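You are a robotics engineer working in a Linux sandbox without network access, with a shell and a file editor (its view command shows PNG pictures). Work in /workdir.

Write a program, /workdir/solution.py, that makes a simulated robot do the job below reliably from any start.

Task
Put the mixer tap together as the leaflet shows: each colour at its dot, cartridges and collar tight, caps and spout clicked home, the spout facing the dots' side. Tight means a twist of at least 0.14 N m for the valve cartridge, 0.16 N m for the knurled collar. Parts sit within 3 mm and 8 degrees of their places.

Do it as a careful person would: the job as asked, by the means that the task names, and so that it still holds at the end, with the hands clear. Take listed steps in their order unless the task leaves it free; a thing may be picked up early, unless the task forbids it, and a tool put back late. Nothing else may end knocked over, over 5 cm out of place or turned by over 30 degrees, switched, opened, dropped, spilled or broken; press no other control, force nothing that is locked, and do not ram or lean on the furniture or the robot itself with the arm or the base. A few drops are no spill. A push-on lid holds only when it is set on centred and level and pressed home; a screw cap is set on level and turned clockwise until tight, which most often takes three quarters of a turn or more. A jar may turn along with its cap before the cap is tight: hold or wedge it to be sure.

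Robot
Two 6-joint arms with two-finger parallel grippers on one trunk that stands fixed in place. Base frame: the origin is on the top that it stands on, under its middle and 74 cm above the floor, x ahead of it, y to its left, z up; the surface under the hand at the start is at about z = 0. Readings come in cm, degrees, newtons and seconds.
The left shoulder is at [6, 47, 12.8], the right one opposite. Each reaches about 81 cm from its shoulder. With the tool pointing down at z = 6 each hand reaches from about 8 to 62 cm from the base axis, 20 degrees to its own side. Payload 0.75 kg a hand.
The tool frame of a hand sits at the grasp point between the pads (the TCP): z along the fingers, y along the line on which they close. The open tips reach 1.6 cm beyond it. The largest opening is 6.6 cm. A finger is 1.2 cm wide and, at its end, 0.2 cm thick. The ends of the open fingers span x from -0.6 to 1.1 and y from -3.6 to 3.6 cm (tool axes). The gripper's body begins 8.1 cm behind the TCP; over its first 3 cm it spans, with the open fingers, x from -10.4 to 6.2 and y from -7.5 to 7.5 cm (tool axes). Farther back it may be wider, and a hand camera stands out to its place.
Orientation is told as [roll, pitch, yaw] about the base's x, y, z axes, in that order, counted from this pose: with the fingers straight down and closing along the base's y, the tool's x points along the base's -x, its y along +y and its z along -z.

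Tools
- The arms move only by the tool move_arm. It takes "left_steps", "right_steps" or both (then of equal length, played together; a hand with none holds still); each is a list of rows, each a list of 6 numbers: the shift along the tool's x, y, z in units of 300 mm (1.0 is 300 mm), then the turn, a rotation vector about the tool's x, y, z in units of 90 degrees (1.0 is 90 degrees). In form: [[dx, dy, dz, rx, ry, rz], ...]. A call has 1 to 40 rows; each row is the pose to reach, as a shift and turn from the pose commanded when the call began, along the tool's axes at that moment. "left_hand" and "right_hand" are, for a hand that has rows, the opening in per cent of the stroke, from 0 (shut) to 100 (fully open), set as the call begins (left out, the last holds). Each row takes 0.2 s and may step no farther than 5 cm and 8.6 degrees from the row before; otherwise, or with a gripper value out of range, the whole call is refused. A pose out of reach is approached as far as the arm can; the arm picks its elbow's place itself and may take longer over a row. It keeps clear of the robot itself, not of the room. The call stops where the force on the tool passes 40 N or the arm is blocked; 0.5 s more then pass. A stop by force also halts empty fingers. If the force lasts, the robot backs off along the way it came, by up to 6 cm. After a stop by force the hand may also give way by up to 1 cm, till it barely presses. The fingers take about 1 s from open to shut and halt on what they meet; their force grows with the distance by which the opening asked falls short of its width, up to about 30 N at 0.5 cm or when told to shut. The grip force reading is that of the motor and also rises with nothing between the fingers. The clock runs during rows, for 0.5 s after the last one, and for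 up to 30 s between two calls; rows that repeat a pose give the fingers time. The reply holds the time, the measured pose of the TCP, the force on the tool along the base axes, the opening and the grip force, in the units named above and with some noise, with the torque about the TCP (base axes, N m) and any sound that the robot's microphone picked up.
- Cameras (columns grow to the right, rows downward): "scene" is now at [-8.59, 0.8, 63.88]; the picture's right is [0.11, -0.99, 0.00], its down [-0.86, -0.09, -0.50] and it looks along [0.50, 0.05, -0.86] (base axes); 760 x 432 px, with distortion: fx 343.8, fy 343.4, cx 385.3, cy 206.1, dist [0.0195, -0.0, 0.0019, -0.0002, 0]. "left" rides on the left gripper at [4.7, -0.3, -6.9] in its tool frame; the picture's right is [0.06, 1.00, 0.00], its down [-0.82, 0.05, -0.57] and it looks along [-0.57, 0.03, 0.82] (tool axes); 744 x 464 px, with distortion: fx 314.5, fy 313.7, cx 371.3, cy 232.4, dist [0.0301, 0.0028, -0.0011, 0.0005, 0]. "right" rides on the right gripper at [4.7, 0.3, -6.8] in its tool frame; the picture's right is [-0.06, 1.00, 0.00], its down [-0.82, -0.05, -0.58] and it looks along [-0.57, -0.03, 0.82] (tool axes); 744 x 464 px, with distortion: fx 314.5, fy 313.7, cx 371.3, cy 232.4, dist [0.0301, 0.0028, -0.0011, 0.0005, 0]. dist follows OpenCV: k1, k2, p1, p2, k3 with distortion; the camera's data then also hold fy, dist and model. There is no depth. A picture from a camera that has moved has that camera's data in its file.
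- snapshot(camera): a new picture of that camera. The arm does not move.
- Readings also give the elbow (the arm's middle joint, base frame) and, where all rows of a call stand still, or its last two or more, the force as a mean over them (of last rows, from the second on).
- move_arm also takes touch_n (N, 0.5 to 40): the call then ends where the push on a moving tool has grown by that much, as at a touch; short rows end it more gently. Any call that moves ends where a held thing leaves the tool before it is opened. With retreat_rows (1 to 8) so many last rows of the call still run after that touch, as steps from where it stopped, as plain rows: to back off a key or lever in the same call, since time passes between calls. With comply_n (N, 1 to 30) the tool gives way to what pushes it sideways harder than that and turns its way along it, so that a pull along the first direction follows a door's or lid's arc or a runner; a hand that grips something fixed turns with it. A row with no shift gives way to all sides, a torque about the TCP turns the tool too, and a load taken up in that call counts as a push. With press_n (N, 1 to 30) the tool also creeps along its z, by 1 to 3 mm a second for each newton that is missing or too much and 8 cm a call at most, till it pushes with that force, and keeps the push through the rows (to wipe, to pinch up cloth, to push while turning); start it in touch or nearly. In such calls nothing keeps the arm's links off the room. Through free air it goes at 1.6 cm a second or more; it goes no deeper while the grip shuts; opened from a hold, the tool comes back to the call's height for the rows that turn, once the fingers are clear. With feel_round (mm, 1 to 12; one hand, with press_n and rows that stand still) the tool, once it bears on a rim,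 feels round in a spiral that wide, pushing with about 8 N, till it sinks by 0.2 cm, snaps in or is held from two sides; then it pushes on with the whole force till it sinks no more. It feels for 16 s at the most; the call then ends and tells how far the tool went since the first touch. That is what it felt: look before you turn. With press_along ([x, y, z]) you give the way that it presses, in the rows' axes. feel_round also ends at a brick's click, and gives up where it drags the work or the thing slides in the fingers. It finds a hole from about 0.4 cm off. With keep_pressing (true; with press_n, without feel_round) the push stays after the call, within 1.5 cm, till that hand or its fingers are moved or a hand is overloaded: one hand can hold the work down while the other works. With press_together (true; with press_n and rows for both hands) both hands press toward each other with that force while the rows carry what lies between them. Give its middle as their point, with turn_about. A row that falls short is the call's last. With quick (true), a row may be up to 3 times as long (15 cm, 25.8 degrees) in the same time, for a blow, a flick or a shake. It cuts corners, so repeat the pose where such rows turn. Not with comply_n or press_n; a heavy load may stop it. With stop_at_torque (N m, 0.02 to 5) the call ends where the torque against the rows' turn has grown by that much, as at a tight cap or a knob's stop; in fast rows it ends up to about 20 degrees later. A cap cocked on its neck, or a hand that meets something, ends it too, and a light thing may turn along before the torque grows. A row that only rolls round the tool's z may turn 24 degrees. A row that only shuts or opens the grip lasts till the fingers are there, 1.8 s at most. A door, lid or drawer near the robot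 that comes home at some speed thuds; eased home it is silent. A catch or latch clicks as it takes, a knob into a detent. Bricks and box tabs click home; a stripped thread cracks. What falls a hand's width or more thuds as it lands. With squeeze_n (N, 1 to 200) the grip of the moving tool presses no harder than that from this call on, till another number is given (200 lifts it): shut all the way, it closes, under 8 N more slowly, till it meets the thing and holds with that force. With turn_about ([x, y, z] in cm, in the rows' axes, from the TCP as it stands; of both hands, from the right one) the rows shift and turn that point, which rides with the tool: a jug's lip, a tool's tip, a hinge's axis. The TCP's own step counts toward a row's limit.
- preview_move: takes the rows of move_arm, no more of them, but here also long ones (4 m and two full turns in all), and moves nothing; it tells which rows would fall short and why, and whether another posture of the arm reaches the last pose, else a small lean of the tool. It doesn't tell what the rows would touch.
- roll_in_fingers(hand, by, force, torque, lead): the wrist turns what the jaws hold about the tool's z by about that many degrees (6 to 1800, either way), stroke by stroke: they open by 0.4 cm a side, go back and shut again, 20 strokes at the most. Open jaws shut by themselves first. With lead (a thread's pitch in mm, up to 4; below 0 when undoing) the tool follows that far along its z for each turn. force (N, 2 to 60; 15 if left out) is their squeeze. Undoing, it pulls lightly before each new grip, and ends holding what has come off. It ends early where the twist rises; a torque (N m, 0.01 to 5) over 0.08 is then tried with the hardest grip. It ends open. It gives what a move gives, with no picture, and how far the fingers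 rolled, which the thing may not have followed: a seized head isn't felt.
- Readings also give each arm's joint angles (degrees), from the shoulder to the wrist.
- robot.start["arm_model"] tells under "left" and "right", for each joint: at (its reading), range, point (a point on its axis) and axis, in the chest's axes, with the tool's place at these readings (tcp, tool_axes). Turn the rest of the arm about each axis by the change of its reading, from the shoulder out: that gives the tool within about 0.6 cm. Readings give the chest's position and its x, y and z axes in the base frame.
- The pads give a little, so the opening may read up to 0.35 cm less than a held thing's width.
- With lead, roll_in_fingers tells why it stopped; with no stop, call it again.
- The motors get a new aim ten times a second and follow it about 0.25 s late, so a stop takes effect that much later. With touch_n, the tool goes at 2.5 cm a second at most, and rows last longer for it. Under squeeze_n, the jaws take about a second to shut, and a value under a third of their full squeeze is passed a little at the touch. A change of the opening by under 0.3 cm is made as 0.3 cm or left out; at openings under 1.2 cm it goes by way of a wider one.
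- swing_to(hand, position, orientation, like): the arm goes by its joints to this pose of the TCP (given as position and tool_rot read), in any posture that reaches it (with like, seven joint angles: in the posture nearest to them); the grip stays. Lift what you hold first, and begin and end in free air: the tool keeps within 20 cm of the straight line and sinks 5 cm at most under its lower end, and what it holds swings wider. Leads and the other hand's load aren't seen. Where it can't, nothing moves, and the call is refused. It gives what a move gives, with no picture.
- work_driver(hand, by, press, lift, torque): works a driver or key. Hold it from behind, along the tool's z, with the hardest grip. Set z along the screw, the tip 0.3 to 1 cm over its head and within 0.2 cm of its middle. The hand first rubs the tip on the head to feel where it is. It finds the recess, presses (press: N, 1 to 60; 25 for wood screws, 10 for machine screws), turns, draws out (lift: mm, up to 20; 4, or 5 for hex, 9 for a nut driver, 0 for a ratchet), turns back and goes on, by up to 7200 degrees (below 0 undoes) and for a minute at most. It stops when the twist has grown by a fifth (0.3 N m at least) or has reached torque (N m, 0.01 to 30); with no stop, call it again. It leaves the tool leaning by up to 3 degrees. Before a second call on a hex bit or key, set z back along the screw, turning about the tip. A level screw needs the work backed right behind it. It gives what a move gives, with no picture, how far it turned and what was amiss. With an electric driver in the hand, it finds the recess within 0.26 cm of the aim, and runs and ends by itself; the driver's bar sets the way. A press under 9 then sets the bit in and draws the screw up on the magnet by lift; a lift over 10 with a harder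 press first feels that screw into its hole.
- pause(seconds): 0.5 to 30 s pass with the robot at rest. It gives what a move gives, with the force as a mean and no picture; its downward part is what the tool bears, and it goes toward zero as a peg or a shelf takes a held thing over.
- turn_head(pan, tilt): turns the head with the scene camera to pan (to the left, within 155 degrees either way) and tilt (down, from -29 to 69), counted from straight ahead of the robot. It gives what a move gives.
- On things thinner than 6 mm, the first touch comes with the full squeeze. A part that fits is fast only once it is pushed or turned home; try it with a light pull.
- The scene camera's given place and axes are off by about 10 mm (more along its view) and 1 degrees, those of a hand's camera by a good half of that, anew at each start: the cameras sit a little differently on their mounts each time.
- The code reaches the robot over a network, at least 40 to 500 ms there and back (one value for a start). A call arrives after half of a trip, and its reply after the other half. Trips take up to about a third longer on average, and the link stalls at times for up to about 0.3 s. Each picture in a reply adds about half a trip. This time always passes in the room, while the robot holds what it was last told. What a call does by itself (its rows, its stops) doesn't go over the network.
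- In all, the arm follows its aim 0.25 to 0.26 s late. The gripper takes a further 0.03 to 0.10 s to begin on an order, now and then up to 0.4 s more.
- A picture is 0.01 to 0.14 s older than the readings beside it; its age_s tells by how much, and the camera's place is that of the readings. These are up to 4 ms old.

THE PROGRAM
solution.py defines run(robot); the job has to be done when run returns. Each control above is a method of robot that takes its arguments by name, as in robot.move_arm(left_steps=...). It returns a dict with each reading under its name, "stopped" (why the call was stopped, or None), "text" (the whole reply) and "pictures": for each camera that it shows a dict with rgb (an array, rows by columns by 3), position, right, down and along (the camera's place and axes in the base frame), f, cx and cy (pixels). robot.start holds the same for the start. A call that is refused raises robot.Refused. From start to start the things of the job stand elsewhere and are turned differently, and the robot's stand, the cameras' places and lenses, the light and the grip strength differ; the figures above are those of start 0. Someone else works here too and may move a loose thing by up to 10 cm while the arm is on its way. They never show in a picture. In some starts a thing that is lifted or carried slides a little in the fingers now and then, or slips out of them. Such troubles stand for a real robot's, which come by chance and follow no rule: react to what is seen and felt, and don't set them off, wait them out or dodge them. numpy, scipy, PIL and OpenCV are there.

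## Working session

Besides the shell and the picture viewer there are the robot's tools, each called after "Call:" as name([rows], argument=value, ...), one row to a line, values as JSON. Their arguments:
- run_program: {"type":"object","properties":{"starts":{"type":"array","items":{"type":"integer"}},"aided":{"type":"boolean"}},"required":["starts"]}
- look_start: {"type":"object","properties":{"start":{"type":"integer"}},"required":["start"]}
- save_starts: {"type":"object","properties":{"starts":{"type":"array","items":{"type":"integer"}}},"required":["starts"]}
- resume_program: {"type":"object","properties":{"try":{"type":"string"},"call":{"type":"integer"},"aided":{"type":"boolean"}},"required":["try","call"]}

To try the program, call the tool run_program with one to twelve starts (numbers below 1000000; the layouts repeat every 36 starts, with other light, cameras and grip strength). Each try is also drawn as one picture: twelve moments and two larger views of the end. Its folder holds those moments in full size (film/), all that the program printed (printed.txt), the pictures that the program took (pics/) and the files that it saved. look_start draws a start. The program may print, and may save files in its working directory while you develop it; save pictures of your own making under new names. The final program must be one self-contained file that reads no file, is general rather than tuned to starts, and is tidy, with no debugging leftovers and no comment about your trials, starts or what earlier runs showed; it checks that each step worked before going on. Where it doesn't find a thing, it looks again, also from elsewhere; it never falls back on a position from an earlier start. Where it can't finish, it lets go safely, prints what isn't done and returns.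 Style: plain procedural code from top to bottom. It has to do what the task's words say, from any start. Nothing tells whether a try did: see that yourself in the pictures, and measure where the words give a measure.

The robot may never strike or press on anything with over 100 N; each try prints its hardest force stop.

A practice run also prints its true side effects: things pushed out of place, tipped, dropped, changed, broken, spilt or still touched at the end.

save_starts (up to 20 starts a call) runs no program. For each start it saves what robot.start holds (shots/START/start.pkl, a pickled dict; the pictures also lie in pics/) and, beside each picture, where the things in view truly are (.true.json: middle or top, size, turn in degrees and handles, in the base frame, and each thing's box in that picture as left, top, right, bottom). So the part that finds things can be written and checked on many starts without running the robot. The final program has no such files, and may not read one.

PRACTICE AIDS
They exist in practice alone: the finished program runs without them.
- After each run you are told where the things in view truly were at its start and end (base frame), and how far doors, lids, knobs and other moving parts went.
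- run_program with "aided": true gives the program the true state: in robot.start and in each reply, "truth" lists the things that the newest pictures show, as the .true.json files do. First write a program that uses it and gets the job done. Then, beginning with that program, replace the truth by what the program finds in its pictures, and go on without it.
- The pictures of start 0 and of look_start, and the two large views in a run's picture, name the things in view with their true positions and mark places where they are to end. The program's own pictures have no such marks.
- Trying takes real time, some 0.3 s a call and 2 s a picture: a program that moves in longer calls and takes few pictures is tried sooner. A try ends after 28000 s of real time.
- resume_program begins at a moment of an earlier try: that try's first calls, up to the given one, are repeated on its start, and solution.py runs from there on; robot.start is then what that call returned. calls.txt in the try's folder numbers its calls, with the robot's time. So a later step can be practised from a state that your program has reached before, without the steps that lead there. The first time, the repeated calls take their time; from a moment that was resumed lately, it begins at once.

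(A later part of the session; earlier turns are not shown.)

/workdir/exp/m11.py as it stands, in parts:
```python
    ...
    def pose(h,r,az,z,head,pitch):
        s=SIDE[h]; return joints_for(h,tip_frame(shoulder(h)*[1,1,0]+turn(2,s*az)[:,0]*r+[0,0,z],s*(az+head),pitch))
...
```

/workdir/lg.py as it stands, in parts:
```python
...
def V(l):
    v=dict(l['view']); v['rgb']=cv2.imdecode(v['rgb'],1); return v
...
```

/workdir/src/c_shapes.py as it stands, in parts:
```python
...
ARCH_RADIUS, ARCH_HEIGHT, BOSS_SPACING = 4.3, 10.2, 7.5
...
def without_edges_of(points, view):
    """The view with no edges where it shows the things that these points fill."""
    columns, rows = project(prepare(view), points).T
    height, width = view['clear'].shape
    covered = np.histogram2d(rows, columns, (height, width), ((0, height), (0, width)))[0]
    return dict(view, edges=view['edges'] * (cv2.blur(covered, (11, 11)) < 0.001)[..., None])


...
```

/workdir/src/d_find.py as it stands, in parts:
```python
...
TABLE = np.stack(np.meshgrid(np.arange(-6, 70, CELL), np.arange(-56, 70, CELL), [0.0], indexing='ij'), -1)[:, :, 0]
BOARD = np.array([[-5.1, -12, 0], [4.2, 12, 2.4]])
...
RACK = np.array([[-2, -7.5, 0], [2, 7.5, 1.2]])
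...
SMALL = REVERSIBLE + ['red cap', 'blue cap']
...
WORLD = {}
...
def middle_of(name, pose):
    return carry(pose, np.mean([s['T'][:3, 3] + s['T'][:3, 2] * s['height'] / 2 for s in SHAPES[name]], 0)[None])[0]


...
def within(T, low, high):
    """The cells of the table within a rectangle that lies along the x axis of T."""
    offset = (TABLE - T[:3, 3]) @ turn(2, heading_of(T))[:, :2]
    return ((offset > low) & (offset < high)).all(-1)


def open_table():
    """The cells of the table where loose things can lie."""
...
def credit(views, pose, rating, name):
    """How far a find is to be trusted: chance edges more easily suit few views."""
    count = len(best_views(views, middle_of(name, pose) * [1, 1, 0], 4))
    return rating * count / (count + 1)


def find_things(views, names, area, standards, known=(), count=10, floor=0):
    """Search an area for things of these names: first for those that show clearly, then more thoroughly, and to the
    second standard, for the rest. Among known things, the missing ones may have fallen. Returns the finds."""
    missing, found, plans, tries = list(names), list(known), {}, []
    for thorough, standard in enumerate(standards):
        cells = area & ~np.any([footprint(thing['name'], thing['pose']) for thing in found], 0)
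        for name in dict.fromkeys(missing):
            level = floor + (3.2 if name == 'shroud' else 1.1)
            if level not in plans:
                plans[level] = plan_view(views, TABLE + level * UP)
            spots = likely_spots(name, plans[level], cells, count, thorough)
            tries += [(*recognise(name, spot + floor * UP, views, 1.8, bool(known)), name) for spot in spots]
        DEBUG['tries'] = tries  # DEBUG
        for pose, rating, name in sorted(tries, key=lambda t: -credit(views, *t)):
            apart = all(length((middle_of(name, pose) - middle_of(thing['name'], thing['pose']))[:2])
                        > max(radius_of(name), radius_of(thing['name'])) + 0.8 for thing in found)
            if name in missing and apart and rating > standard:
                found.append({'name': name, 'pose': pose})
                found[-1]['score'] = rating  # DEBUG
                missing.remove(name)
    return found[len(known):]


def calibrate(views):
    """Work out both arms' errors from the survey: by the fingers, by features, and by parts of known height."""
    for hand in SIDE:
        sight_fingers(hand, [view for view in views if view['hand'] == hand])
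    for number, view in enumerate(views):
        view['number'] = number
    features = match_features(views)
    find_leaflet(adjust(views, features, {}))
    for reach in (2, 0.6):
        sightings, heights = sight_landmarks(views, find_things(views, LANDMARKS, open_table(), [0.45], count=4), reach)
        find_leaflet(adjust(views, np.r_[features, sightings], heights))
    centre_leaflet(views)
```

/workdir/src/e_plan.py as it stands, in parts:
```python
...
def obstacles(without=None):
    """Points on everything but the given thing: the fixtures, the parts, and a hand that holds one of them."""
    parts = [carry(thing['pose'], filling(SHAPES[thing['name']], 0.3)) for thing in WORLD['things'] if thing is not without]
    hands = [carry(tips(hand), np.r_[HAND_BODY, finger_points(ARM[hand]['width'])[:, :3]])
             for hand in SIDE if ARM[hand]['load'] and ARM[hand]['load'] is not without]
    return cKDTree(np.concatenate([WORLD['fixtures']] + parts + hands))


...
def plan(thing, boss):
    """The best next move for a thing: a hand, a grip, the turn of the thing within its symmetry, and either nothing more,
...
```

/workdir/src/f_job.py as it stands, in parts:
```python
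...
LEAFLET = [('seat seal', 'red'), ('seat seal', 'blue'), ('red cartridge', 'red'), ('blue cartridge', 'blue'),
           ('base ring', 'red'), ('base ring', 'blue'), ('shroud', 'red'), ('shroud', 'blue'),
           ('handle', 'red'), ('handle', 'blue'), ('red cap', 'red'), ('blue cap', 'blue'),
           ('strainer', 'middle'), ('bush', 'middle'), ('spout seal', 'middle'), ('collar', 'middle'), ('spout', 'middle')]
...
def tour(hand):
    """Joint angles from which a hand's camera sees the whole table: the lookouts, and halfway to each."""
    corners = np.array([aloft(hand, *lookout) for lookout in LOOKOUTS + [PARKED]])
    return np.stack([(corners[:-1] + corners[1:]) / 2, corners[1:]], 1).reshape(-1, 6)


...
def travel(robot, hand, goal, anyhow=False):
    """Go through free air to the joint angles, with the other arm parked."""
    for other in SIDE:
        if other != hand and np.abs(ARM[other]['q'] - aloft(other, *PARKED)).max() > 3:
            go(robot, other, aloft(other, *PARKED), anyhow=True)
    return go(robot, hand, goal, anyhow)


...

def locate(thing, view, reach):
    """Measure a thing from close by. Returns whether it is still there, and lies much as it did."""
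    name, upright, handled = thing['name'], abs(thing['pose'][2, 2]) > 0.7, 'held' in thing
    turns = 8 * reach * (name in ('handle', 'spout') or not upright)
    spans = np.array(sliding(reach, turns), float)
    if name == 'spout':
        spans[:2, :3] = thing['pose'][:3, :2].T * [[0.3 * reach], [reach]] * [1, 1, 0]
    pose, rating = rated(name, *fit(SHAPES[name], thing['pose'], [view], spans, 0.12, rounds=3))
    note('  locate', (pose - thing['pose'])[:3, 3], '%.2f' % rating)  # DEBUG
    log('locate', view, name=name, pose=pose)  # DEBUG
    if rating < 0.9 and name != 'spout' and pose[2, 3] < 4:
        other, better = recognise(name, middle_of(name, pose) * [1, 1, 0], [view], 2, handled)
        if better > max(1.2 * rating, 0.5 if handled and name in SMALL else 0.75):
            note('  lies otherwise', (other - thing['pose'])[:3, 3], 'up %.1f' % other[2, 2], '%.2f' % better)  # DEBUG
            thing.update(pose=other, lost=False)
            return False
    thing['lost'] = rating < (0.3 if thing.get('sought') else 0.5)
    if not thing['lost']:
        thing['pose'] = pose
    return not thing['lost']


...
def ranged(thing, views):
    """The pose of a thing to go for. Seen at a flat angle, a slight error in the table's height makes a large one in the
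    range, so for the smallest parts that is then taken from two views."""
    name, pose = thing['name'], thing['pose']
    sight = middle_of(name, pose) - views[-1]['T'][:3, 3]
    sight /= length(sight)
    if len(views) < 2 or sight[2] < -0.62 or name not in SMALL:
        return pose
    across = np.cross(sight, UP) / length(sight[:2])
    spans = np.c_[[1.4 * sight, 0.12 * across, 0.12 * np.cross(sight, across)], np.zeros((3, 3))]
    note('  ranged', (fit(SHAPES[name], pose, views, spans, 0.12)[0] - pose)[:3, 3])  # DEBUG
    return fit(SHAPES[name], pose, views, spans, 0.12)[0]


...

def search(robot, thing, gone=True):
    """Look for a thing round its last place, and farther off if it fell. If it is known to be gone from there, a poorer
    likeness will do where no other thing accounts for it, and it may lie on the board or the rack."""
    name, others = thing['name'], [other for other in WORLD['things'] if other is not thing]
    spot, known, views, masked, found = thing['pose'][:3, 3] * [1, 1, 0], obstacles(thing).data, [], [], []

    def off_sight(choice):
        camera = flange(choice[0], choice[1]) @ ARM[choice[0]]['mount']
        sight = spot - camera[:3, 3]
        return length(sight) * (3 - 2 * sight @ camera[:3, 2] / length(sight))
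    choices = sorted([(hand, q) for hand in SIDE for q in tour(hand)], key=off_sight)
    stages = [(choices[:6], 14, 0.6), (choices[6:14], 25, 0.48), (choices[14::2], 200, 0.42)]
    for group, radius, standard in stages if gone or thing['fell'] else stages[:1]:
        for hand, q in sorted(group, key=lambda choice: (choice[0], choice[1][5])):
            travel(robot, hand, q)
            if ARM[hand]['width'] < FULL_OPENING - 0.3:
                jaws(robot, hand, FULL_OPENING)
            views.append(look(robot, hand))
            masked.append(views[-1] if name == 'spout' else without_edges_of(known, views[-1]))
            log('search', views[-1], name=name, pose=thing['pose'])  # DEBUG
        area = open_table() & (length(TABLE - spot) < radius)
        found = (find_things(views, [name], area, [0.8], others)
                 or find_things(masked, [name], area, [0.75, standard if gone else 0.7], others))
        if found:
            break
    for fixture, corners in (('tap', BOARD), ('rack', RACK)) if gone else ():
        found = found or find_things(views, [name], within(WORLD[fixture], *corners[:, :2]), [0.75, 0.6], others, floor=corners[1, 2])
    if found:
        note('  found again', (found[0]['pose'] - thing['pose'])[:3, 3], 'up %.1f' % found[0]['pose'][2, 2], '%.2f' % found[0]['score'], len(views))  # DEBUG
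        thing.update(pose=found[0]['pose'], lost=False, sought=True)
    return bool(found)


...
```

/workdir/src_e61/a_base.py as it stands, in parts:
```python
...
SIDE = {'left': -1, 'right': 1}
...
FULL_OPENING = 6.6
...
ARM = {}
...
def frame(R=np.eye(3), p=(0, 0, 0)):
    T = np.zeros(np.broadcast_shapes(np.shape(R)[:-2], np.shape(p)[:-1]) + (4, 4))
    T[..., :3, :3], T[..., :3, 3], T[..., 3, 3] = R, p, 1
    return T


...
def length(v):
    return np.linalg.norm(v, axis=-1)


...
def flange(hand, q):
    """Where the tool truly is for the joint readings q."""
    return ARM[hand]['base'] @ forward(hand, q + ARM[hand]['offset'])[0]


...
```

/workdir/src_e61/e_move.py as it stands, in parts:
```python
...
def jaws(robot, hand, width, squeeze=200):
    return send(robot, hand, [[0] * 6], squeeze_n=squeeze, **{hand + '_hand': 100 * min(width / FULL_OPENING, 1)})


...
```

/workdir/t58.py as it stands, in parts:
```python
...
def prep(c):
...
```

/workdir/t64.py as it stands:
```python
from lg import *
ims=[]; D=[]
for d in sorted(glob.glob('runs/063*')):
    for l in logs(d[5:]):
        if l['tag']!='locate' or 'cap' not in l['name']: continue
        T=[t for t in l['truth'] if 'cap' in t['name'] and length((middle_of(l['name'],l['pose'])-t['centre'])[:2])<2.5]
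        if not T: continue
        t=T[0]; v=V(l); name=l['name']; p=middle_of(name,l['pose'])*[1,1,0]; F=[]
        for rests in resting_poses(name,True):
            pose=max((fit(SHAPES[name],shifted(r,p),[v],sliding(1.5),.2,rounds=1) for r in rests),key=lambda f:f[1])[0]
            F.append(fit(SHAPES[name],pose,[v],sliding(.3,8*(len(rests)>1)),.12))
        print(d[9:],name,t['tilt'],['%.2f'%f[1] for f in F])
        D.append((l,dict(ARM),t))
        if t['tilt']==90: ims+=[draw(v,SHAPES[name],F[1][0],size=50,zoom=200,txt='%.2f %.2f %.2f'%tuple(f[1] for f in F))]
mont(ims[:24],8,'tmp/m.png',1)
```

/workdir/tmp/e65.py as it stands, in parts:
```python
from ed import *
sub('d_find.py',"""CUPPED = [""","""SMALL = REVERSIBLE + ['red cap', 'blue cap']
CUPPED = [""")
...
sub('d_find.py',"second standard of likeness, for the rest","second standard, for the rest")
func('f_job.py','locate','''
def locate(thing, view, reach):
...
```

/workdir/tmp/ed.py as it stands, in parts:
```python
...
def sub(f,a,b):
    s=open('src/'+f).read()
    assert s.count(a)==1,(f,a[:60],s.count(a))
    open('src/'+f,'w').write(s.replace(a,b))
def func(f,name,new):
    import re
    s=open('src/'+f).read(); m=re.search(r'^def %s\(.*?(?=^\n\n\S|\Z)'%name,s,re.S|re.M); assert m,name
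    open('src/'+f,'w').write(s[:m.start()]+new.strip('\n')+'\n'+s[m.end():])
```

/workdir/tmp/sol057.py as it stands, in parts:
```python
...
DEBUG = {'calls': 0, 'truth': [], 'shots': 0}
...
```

```bash
cd /workdir && grep -A22 "TOPPLED blue cap" runs/065_start12/notes.txt | grep -v route | cut -c1-100; sed -e 's/runs\/063/runs\/065/; s/if t\[.tilt.\]==90: ims+=\[draw(v,SHAPES\[name\],F\[1\]\[0\]/if t["tilt"]==180: ims+=[draw(v,SHAPES[name],F[k][0]/; s/for f in F))\]/for f in F)) for k in (2,1)]/' t64.py > t67.py; python3 t67.py | grep 180
```

```text
TOPPLED blue cap True ([23.1, 15.7, 0.6], 180)
  found again [ 0.07 -0.07  0.  ] up -1.0 1.32 6
blue cap blue left [22.87 15.93] cost 17.8 head -165 pitch -50 w 1.8 ('relay', array([32.1 , 32.28, 
  locate [ 0.05 -0.01  0.  ] 0.78
  locate [0.02 0.   0.  ] 0.51
  lies otherwise [-0.14  0.   -0.3 ] up 0.0 0.80
  FAILED [24.42 16.19  2.05] 
blue cap blue left [22.77 15.92] cost 11.6 head 12 pitch 35 w 1.8 ('relay', array([ 42. , -10.4,   0
  locate [-0.58  0.    0.  ] 0.65
  lies otherwise [-0.02  0.08  0.3 ] up -1.0 1.38
  FAILED [26.32 16.59  4.76] 
blue cap blue left [22.75 16.  ] cost 22.3 head -90 pitch -50 w 1.8 ('relay', array([32.1 , 32.28,  
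  locate [0.14 0.03 0.  ] 0.70
  locate [0.04 0.08 0.  ] 0.36
start10 blue cap 180 ['0.40', '0.39', '0.25']
start10 blue cap 180 ['0.31', '0.32', '0.42']
start10 blue cap 180 ['0.29', '0.28', '0.25']
start10 blue cap 180 ['0.68', '0.36', '0.82']
start10 blue cap 180 ['0.36', '0.46', '0.47']
start10 blue cap 180 ['0.68', '0.35', '0.82']
start10 blue cap 180 ['0.31', '0.33', '0.43']
start10 blue cap 180 ['0.32', '0.24', '0.23']
start10 blue cap 180 ['0.66', '0.31', '0.81']
start10 blue cap 180 ['0.59', '0.23', '0.67']
start10 blue cap 180 ['0.67', '0.31', '0.83']
start10 blue cap 180 ['0.67', '0.36', '0.75']
start12 blue cap 180 ['0.34', '0.36', '0.43']
start12 blue cap 180 ['0.31', '0.35', '0.29']
start12 blue cap 180 ['0.67', '0.37', '0.78']
start12 blue cap 180 ['0.26', '0.31', '0.40']
start12 blue cap 180 ['0.31', '0.22', '0.20']
start12 blue cap 180 ['0.35', '0.24', '0.27']
start12 blue cap 180 ['0.29', '0.21', '0.22']
```

View /workdir/tmp/m.png

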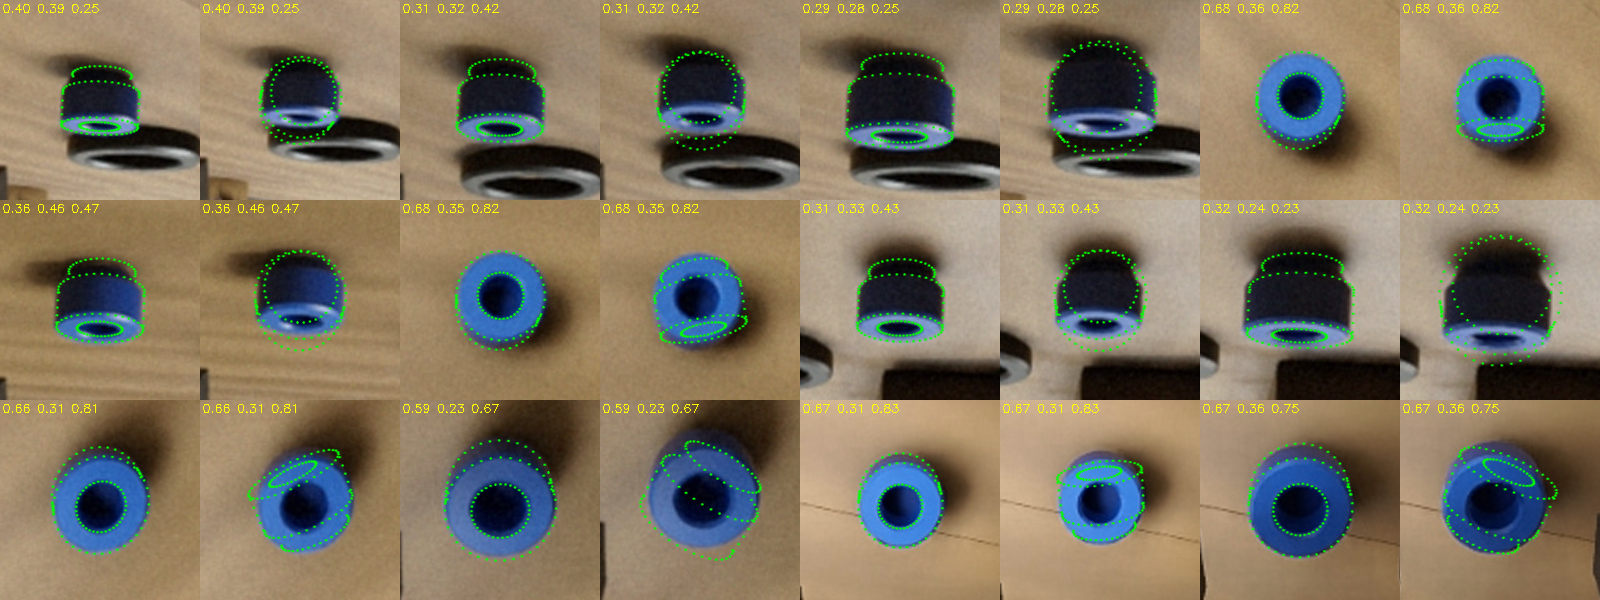

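```bash
cd /workdir && cat > tmp/e66.py <<'EOF'
from ed import *
sub('f_job.py',"def locate(thing, view, reach):","""def line_of_sight(view, thing):
    sight = middle_of(thing['name'], thing['pose']) - view['T'][:3, 3]
    return sight / length(sight)


def locate(thing, view, reach):""")
sub('f_job.py',"""    if rating < 0.9 and name != 'spout' and pose[2, 3] < 4:
""","""    telling = name != 'spout' and pose[2, 3] < 4 and (name not in SMALL or line_of_sight(view, thing)[2] < -0.55)
    if telling and rating < (1.3 if thing.get('sought') else 0.9):
""")
sub('f_job.py',"""    name, pose = thing['name'], thing['pose']
    sight = middle_of(name, pose) - views[-1]['T'][:3, 3]
    sight /= length(sight)
""","""    name, pose, sight = thing['name'], thing['pose'], line_of_sight(views[-1], thing)
""")
EOF
PYTHONPATH=tmp python3 tmp/e66.py
cat > t68.py <<'EOF'
from t58 import *
class R:
    pass
def note(*a): print('     ',*a)
def log(*a,**k): pass
import dev
G=search.__globals__
for key in sys.argv[1:]:
    r,s=key.split(':'); c=[c for c in C if c['d'][14:]==r and c['s']==int(s)][0]
    thing,others,t=prep(c); t0=time.time(); L=list(c['views']); thing['pose']=L[0]['pose']
    WORLD['things']=[o for o in WORLD['things'] if o is thing or not o.get('lost')]
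    def look(robot,hand):
        if not L: raise StopIteration
        return V(L.pop(0))
    G.update(look=look,travel=lambda *a:1,jaws=lambda *a:1,log=log,note=note)
    print(key,c['name'],[(x['centre'],x['tilt']) for x in c['truth']][:3])
    try: ok=search(None,thing); print('      ->',ok,middle_of(c['name'],thing['pose']),'%.0f s'%(time.time()-t0),flush=True)
    except StopIteration: print('      needs more views',flush=True)
EOF
export OMP_NUM_THREADS=1 OPENBLAS_NUM_THREADS=1; (timeout 500 python3 t68.py 9:2 17:10 16:12 6:1 11:7 13:10 10:14 14:11 6:0 > tmp/b0.txt 2>&1 &) ; timeout 500 python3 t68.py 13:0 14:1 16:0 9:0 13:13 16:13 14:10 16:14 17:14 12:13 14:13 13:6 > tmp/b1.txt 2>&1; cat tmp/b0.txt tmp/b1.txt
```

```text
9:2 red cartridge [([36.2, 18.5, 1.4], 90), ([53.3, 30.4, 1.4], 90)]
        found again [ 4.51  6.61 -4.36] up 0.0 1.13 6
      -> True [37.16 17.83  1.35] 4 s
17:10 red cap [([39.5, 14.7, 0.6], 0), ([18.9, 19.4, 0.6], 0)]
      needs more views
16:12 strainer [([40.6, 6.0, 0.4], 0)]
      needs more views
6:1 seat seal [([30.6, 8.3, 2.8], 0), ([28.5, -19.0, 0.4], 0)]
        found again [ 0.05 -0.04  0.  ] up 1.0 1.10 6
      -> True [ 28.78 -19.52   0.4 ] 2 s
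11:7 shroud [([34.5, 10.5, 6.9], 0), ([5.0, -4.6, 1.9], 91)]
      needs more views
13:10 red cap [([15.7, 41.0, 0.9], 90), ([14.8, 4.4, 0.6], 0)]
      needs more views
10:14 spout seal [([43.5, 26.2, 1.6], 0)]
        found again [ 0.23 -0.02  1.25] up 0.0 0.93 6
      -> True [43.78 26.2   1.25] 2 s
14:11 blue cap [([42.6, 4.4, 0.9], 90), ([28.4, -6.3, 3.0], 0)]
      needs more views
13:0 seat seal [([14.0, -18.9, 0.4], 0)]
      needs more views
14:1 seat seal [([24.5, 5.6, 4.8], 0), ([29.6, -6.3, 0.8], 136)]
      needs more views
16:0 seat seal [([37.3, 35.9, 0.9], 90), ([18.7, -4.6, 0.4], 0)]
        found again [ 1.79 18.95  0.9 ] up 0.0 0.95 14
      -> True [37.61 35.31  0.9 ] 15 s
9:0 seat seal [([29.9, 19.8, 0.9], 90), ([25.1, -18.8, 0.4], 0)]
        found again [-7.16  2.89  0.9 ] up 0.0 0.86 6
      -> True [30.24 19.41  0.9 ] 3 s
13:13 bush [([26.0, -16.6, 1.3], 90)]
        found again [ 1.62 -1.34  1.25] up 0.0 1.21 6
      -> True [ 25.57 -16.48   1.25] 4 s
16:13 bush [([19.1, 3.1, 1.3], 90)]
        found again [-10.29   0.12   1.25] up 0.0 1.04 6
      -> True [19.06  2.57  1.25] 4 s
14:10 red cap [([42.6, 4.4, 0.9], 90), ([4.3, 12.0, 0.6], 0)]
        found again [13.84 -0.22  0.9 ] up 0.0 1.16 6
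      -> True [43.12  4.1   0.9 ] 2 s
16:14 spout seal [([50.6, 14.2, 1.2], 90)]
        found again [  3.2  -13.68   1.25] up 0.0 1.04 6
      -> True [50.69 13.51  1.25] 2 s
17:14 spout seal [([68.6, 43.2, 1.2], 90)]
      needs more views
12:13 bush [([-47.7, 46.9, -73.3], 180)]
      needs more views
14:13 bush [([24.5, -2.0, 5.6], 90)]
        found again [-0.01 13.02 -5.53] up 0.0 0.80 14
      -> True [24.9  11.56  1.25] 18 s
13:6 shroud [([45.6, -39.7, 1.7], 0)]
      needs more views
```

```bash
cd /workdir && cat > t69.py <<'EOF'
from t58 import *
part=int(sys.argv[1])
for k,c in enumerate(C):
    if k%2!=part or c['name'] in('shroud',) and k%4>1: continue
    thing,others,t=prep(c); raw=[V(l) for l in c['views'][:14]]; name=c['name']; o=[]
    for fx,corners in (('tap',BOARD),('rack',RACK)):
        f=find_things(raw,[name],within(WORLD[fx],*corners[:,:2]),[0.3],others,count=5,floor=corners[1,2])
        if f:
            m=middle_of(name,f[0]['pose']); true=any(length((m-x['centre'])[:2])<1.3 and abs(m[2]-x['centre'][2])<.5 for x in c['truth'])
            print(name.split()[-1] if 'seal' not in name else name.replace(' ','_'),fx,'%.2f'%f[0]['score'],'TRUE' if true else 'ghost','up%.0f'%f[0]['pose'][2,2],'%s:%d'%(c['d'][14:],c['s']),(np.linalg.inv(WORLD[fx])@f[0]['pose'])[:2,3].round(0),flush=True)
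EOF
export OMP_NUM_THREADS=1 OPENBLAS_NUM_THREADS=1; (timeout 400 python3 t69.py 0 > tmp/b0.txt 2>&1 &) ; timeout 400 python3 t69.py 1 > tmp/b1.txt 2>&1; sleep 5; cat tmp/b0.txt tmp/b1.txt | sort -k1,1 -k3,3r | awk '{n[$1]++} n[$1]<=6 || /TRUE/'; wc -l tmp/b?.txt
```

```text
bush tap 0.86 ghost up0 17:13 [-3. -3.]
bush tap 0.77 ghost up0 13:13 [-1.  2.]
bush tap 0.62 ghost up0 8:13 [-3.  4.]
bush tap 0.54 ghost up0 10:13 [1. 4.]
bush tap 0.53 ghost up0 16:13 [-3.  4.]
bush tap 0.46 ghost up0 6:13 [-3. -1.]
cap tap 1.05 ghost up1 12:11 [-4. -8.]
cap tap 1.00 ghost up1 16:11 [-4. -8.]
cap tap 0.97 TRUE up1 14:11 [ 4. -4.]
cap tap 0.91 ghost up0 13:11 [-4. -7.]
cap tap 0.91 ghost up1 8:11 [-4. -8.]
cap tap 0.89 ghost up1 9:11 [-4. -8.]
cartridge rack 0.86 ghost up0 16:3 [4. 3.]
cartridge tap 0.71 ghost up0 17:2 [ 1. -9.]
cartridge tap 0.47 ghost up1 16:2 [1. 7.]
cartridge tap 0.41 ghost up1 9:2 [-0.  8.]
collar tap 0.87 ghost up1 8:15 [ 1. -4.]
collar tap 0.79 ghost up0 11:15 [ 0. -5.]
collar tap 0.63 ghost up-1 14:15 [-1. -4.]
collar tap 0.62 ghost up0 17:15 [-5.  1.]
collar tap 0.60 ghost up0 6:15 [-4. 14.]
collar rack 0.54 ghost up1 13:15 [-1. -3.]
handle rack 0.86 ghost up1 9:9 [-1.  2.]
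handle rack 0.78 ghost up1 6:9 [-1.  2.]
handle rack 0.77 ghost up1 14:9 [-0.  1.]
handle rack 0.74 ghost up1 8:8 [-2.  4.]
handle rack 0.74 ghost up1 8:9 [-1.  2.]
handle tap 0.74 ghost up1 12:9 [-4.  6.]
seat_seal tap 1.09 TRUE up1 6:0 [-4.  5.]
seat_seal tap 0.73 ghost up0 10:0 [ 0. 10.]
seat_seal tap 0.68 ghost up0 16:0 [ 1. 11.]
seat_seal tap 0.65 ghost up0 13:0 [-1. 11.]
seat_seal tap 0.59 ghost up0 12:0 [-1. 11.]
seat_seal tap 0.59 ghost up0 14:0 [-1. 11.]
shroud tap 1.21 ghost up-1 10:6 [ 1. -2.]
shroud tap 0.99 ghost up0 12:7 [-4.  1.]
shroud tap 0.88 ghost up-1 8:6 [ 1. -1.]
shroud rack 0.76 ghost up0 12:7 [-1. -5.]
shroud tap 0.76 ghost up-1 12:6 [ -0. -11.]
shroud tap 0.73 ghost up-1 13:6 [0. 1.]
spout_seal rack 1.31 TRUE up1 10:14 [-1. -3.]
spout_seal rack 0.87 ghost up1 14:14 [-4. -4.]
spout_seal tap 0.51 ghost up0 14:14 [ 2. -3.]
spout_seal tap 0.39 ghost up0 6:14 [ 0. 10.]
strainer tap 0.37 ghost up1 13:12 [ 6. -0.]
strainer tap 0.31 ghost up0 10:12 [ 2. -1.]
  60 tmp/b0.txt
  60 tmp/b1.txt
 120 total
```

```bash
cd /workdir && cat > tmp/e67.py <<'EOF'
from ed import *
sub('d_find.py',"def calibrate(views):",'''def find_on_ledges(views, name, known):
    """Search for a small part on the board, apart from the tap's body and the dots, and on the rack."""
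    dots = [{'name': name, 'pose': WORLD['tap'] @ frame(p=[-4, y, 0])} for y in (-BOSS_SPACING, BOSS_SPACING)]
    board = within(WORLD['tap'], *BOARD[:, :2]) & ~within(WORLD['tap'], [-3.2, -11], [3.2, 11])
    return (find_things(views, [name], board, [0.9], known + dots, floor=BOARD[1, 2])
            or find_things(views, [name], within(WORLD['rack'], *RACK[:, :2]), [0.9], known, floor=RACK[1, 2]))


def calibrate(views):''')
func('f_job.py','search','''
def search(robot, thing, gone=True):
    """Look for a thing round its last place, and farther off if it fell. If it is known to be gone from there, a poorer
    likeness will do where no other thing accounts for it."""
    name, others = thing['name'], [other for other in WORLD['things'] if other is not thing]
    spot, known, views, masked = thing['pose'][:3, 3] * [1, 1, 0], obstacles(thing).data, [], []

    def off_sight(choice):
        camera = flange(choice[0], choice[1]) @ ARM[choice[0]]['mount']
        sight = spot - camera[:3, 3]
        return length(sight) * (3 - 2 * sight @ camera[:3, 2] / length(sight))
    choices = sorted([(hand, q) for hand in SIDE for q in tour(hand)], key=off_sight)
    stages = [(choices[:6], 14, 0.6), (choices[6:14], 25, 0.52), (choices[14::2], 200, 0.45)]
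    for group, radius, standard in stages if gone or thing['fell'] else stages[:1]:
        for hand, q in sorted(group, key=lambda choice: (choice[0], choice[1][5])):
            travel(robot, hand, q)
            if ARM[hand]['width'] < FULL_OPENING - 0.3:
                jaws(robot, hand, FULL_OPENING)
            views.append(look(robot, hand))
            masked.append(views[-1] if name == 'spout' else without_edges_of(known, views[-1]))
            log('search', views[-1], name=name, pose=thing['pose'])  # DEBUG
        area = open_table() & (length(TABLE - spot) < radius)
        found = (name in SMALL and find_on_ledges(views, name, others)
                 or find_things(views, [name], area, [0.85], others)
                 or find_things(masked, [name], area, [0.75, standard if gone else 0.75], others))
        if found:
            note('  found again', (found[0]['pose'] - thing['pose'])[:3, 3], 'up %.1f' % found[0]['pose'][2, 2], '%.2f' % found[0]['score'], len(views))  # DEBUG
            thing.update(pose=found[0]['pose'], lost=False, sought=True)
            return True
    return False
''')
EOF
PYTHONPATH=tmp python3 tmp/e67.py
python3 - <<'EOF'
s=open('/workdir/t68.py').read()
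s=s.replace("if not L: raise StopIteration","if not L: L.append(c['views'][np.random.randint(len(c['views']))])")
s=s.replace("    except StopIteration","    except StopIteration: pass\n    if ok:\n        m=plan(thing,LEAFLET[c['s']][1]); print('         plan',m and (m['hand'],round(m['cost'],1),m['grip']['rank']),flush=True)\n    try: pass\n    except StopIteration")
open('/workdir/t68.py','w').write(s)
EOF
export OMP_NUM_THREADS=1 OPENBLAS_NUM_THREADS=1; (timeout 500 python3 t68.py 17:10 16:12 11:7 13:10 10:14 14:11 6:0 9:2 6:1 > tmp/b0.txt 2>&1 &) ; timeout 500 python3 t68.py 13:0 14:1 17:14 12:13 14:13 13:6 9:13 9:11 6:10 > tmp/b1.txt 2>&1; sleep 20; cat tmp/b0.txt tmp/b1.txt
```

```text
17:10 red cap [([39.5, 14.7, 0.6], 0), ([18.9, 19.4, 0.6], 0)]
      -> False [29.76 15.97 11.09] 66 s
16:12 strainer [([40.6, 6.0, 0.4], 0)]
        found again [3.38 1.22 1.25] up 0.0 0.59 33
      -> True [40.57  5.92  1.25] 47 s
         plan None
11:7 shroud [([34.5, 10.5, 6.9], 0), ([5.0, -4.6, 1.9], 91)]
        found again [ 26.6  -36.23   2.  ] up 0.0 1.15 33
      -> True [ 51.93 -42.65   2.  ] 164 s
         plan ('right', np.float64(13.7), 1)
13:10 red cap [([15.7, 41.0, 0.9], 90), ([14.8, 4.4, 0.6], 0)]
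        found again [-18.37  35.7   -9.46] up 0.0 1.27 33
      -> True [15.02 40.99  0.9 ] 62 s
         plan None
10:14 spout seal [([43.5, 26.2, 1.6], 0)]
        found again [ 0.02 -0.15  1.2 ] up 1.0 1.27 6
      -> True [43.2 25.9  1.6] 5 s
         plan ('left', np.float64(3.6), 0)
14:11 blue cap [([42.6, 4.4, 0.9], 90), ([28.4, -6.3, 3.0], 0)]
        found again [ 0.03 -0.01  2.4 ] up 1.0 0.97 14
      -> True [28.94 -6.5   3.1 ] 30 s
         plan ('right', np.float64(4.1), 0)
6:0 seat seal [([30.6, 8.3, 2.8], 0), ([11.2, -8.2, 0.4], 0)]
        found again [ 0.15 -0.08  2.4 ] up 1.0 1.09 6
      -> True [31.16  7.8   2.8 ] 2 s
         plan ('left', np.float64(4.6), 0)
9:2 red cartridge [([36.2, 18.5, 1.4], 90), ([53.3, 30.4, 1.4], 90)]
        found again [ 4.51  6.61 -4.36] up 0.0 1.13 6
      -> True [37.16 17.83  1.35] 5 s
         plan None
6:1 seat seal [([30.6, 8.3, 2.8], 0), ([28.5, -19.0, 0.4], 0)]
        found again [ 0.05 -0.04  0.  ] up 1.0 1.10 6
      -> True [ 28.78 -19.52   0.4 ] 5 s
         plan ('right', np.float64(0.9), 0)
13:0 seat seal [([14.0, -18.9, 0.4], 0)]
        found again [-36.92  -7.52   0.9 ] up 0.0 0.99 33
      -> True [-5.68  1.56  0.9 ] 52 s
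         plan None
14:1 seat seal [([24.5, 5.6, 4.8], 0), ([29.6, -6.3, 0.8], 136)]
        found again [3.07 0.48 0.9 ] up 0.0 0.86 33
      -> True [29.97 -6.49  0.9 ] 39 s
         plan None
17:14 spout seal [([68.6, 43.2, 1.2], 90)]
        found again [30.65 19.3   1.25] up 0.0 1.13 33
      -> True [68.57 44.05  1.25] 48 s
         plan None
12:13 bush [([-47.7, 46.9, -73.3], 180)]
      -> False [29.14 -5.56  0.7 ] 82 s
14:13 bush [([24.5, -2.0, 5.6], 90)]
        found again [39.07 61.13 -5.53] up 0.0 0.79 33
      -> True [63.75 59.62  1.25] 75 s
         plan None
```

```bash
cd /workdir && cat > tmp/e68.py <<'EOF'
from ed import *
sub('d_find.py',"if name in missing and apart and rating > standard:","if name in missing and apart and (credit(views, pose, rating, name) / 0.8 if known else rating) > standard:")
EOF
PYTHONPATH=tmp python3 tmp/e68.py; cat > t70.py <<'EOF'
from t58 import *
c=[c for c in C if c['d'][14:]=='17' and c['s']==10][0]; thing,others,t=prep(c)
print([(o['name'],middle_of(o['name'],o['pose']),o.get('fitted')) for o in others if length((middle_of(o['name'],o['pose'])-[39.5,14.7,0])[:2])<6])
print([(t['name'],t['centre']) for t in c['views'][0]['truth'] if length(np.array(t['centre'][:2])-[39.5,14.7])<6])
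EOF
python3 t70.py; sh build.sh
```

```text
[('strainer', array([40.76, 15.76,  0.4 ]), None)]
[('flow strainer', [44.4, 12.8, 0.4]), ('index cap', [39.5, 14.7, 0.6])]
```

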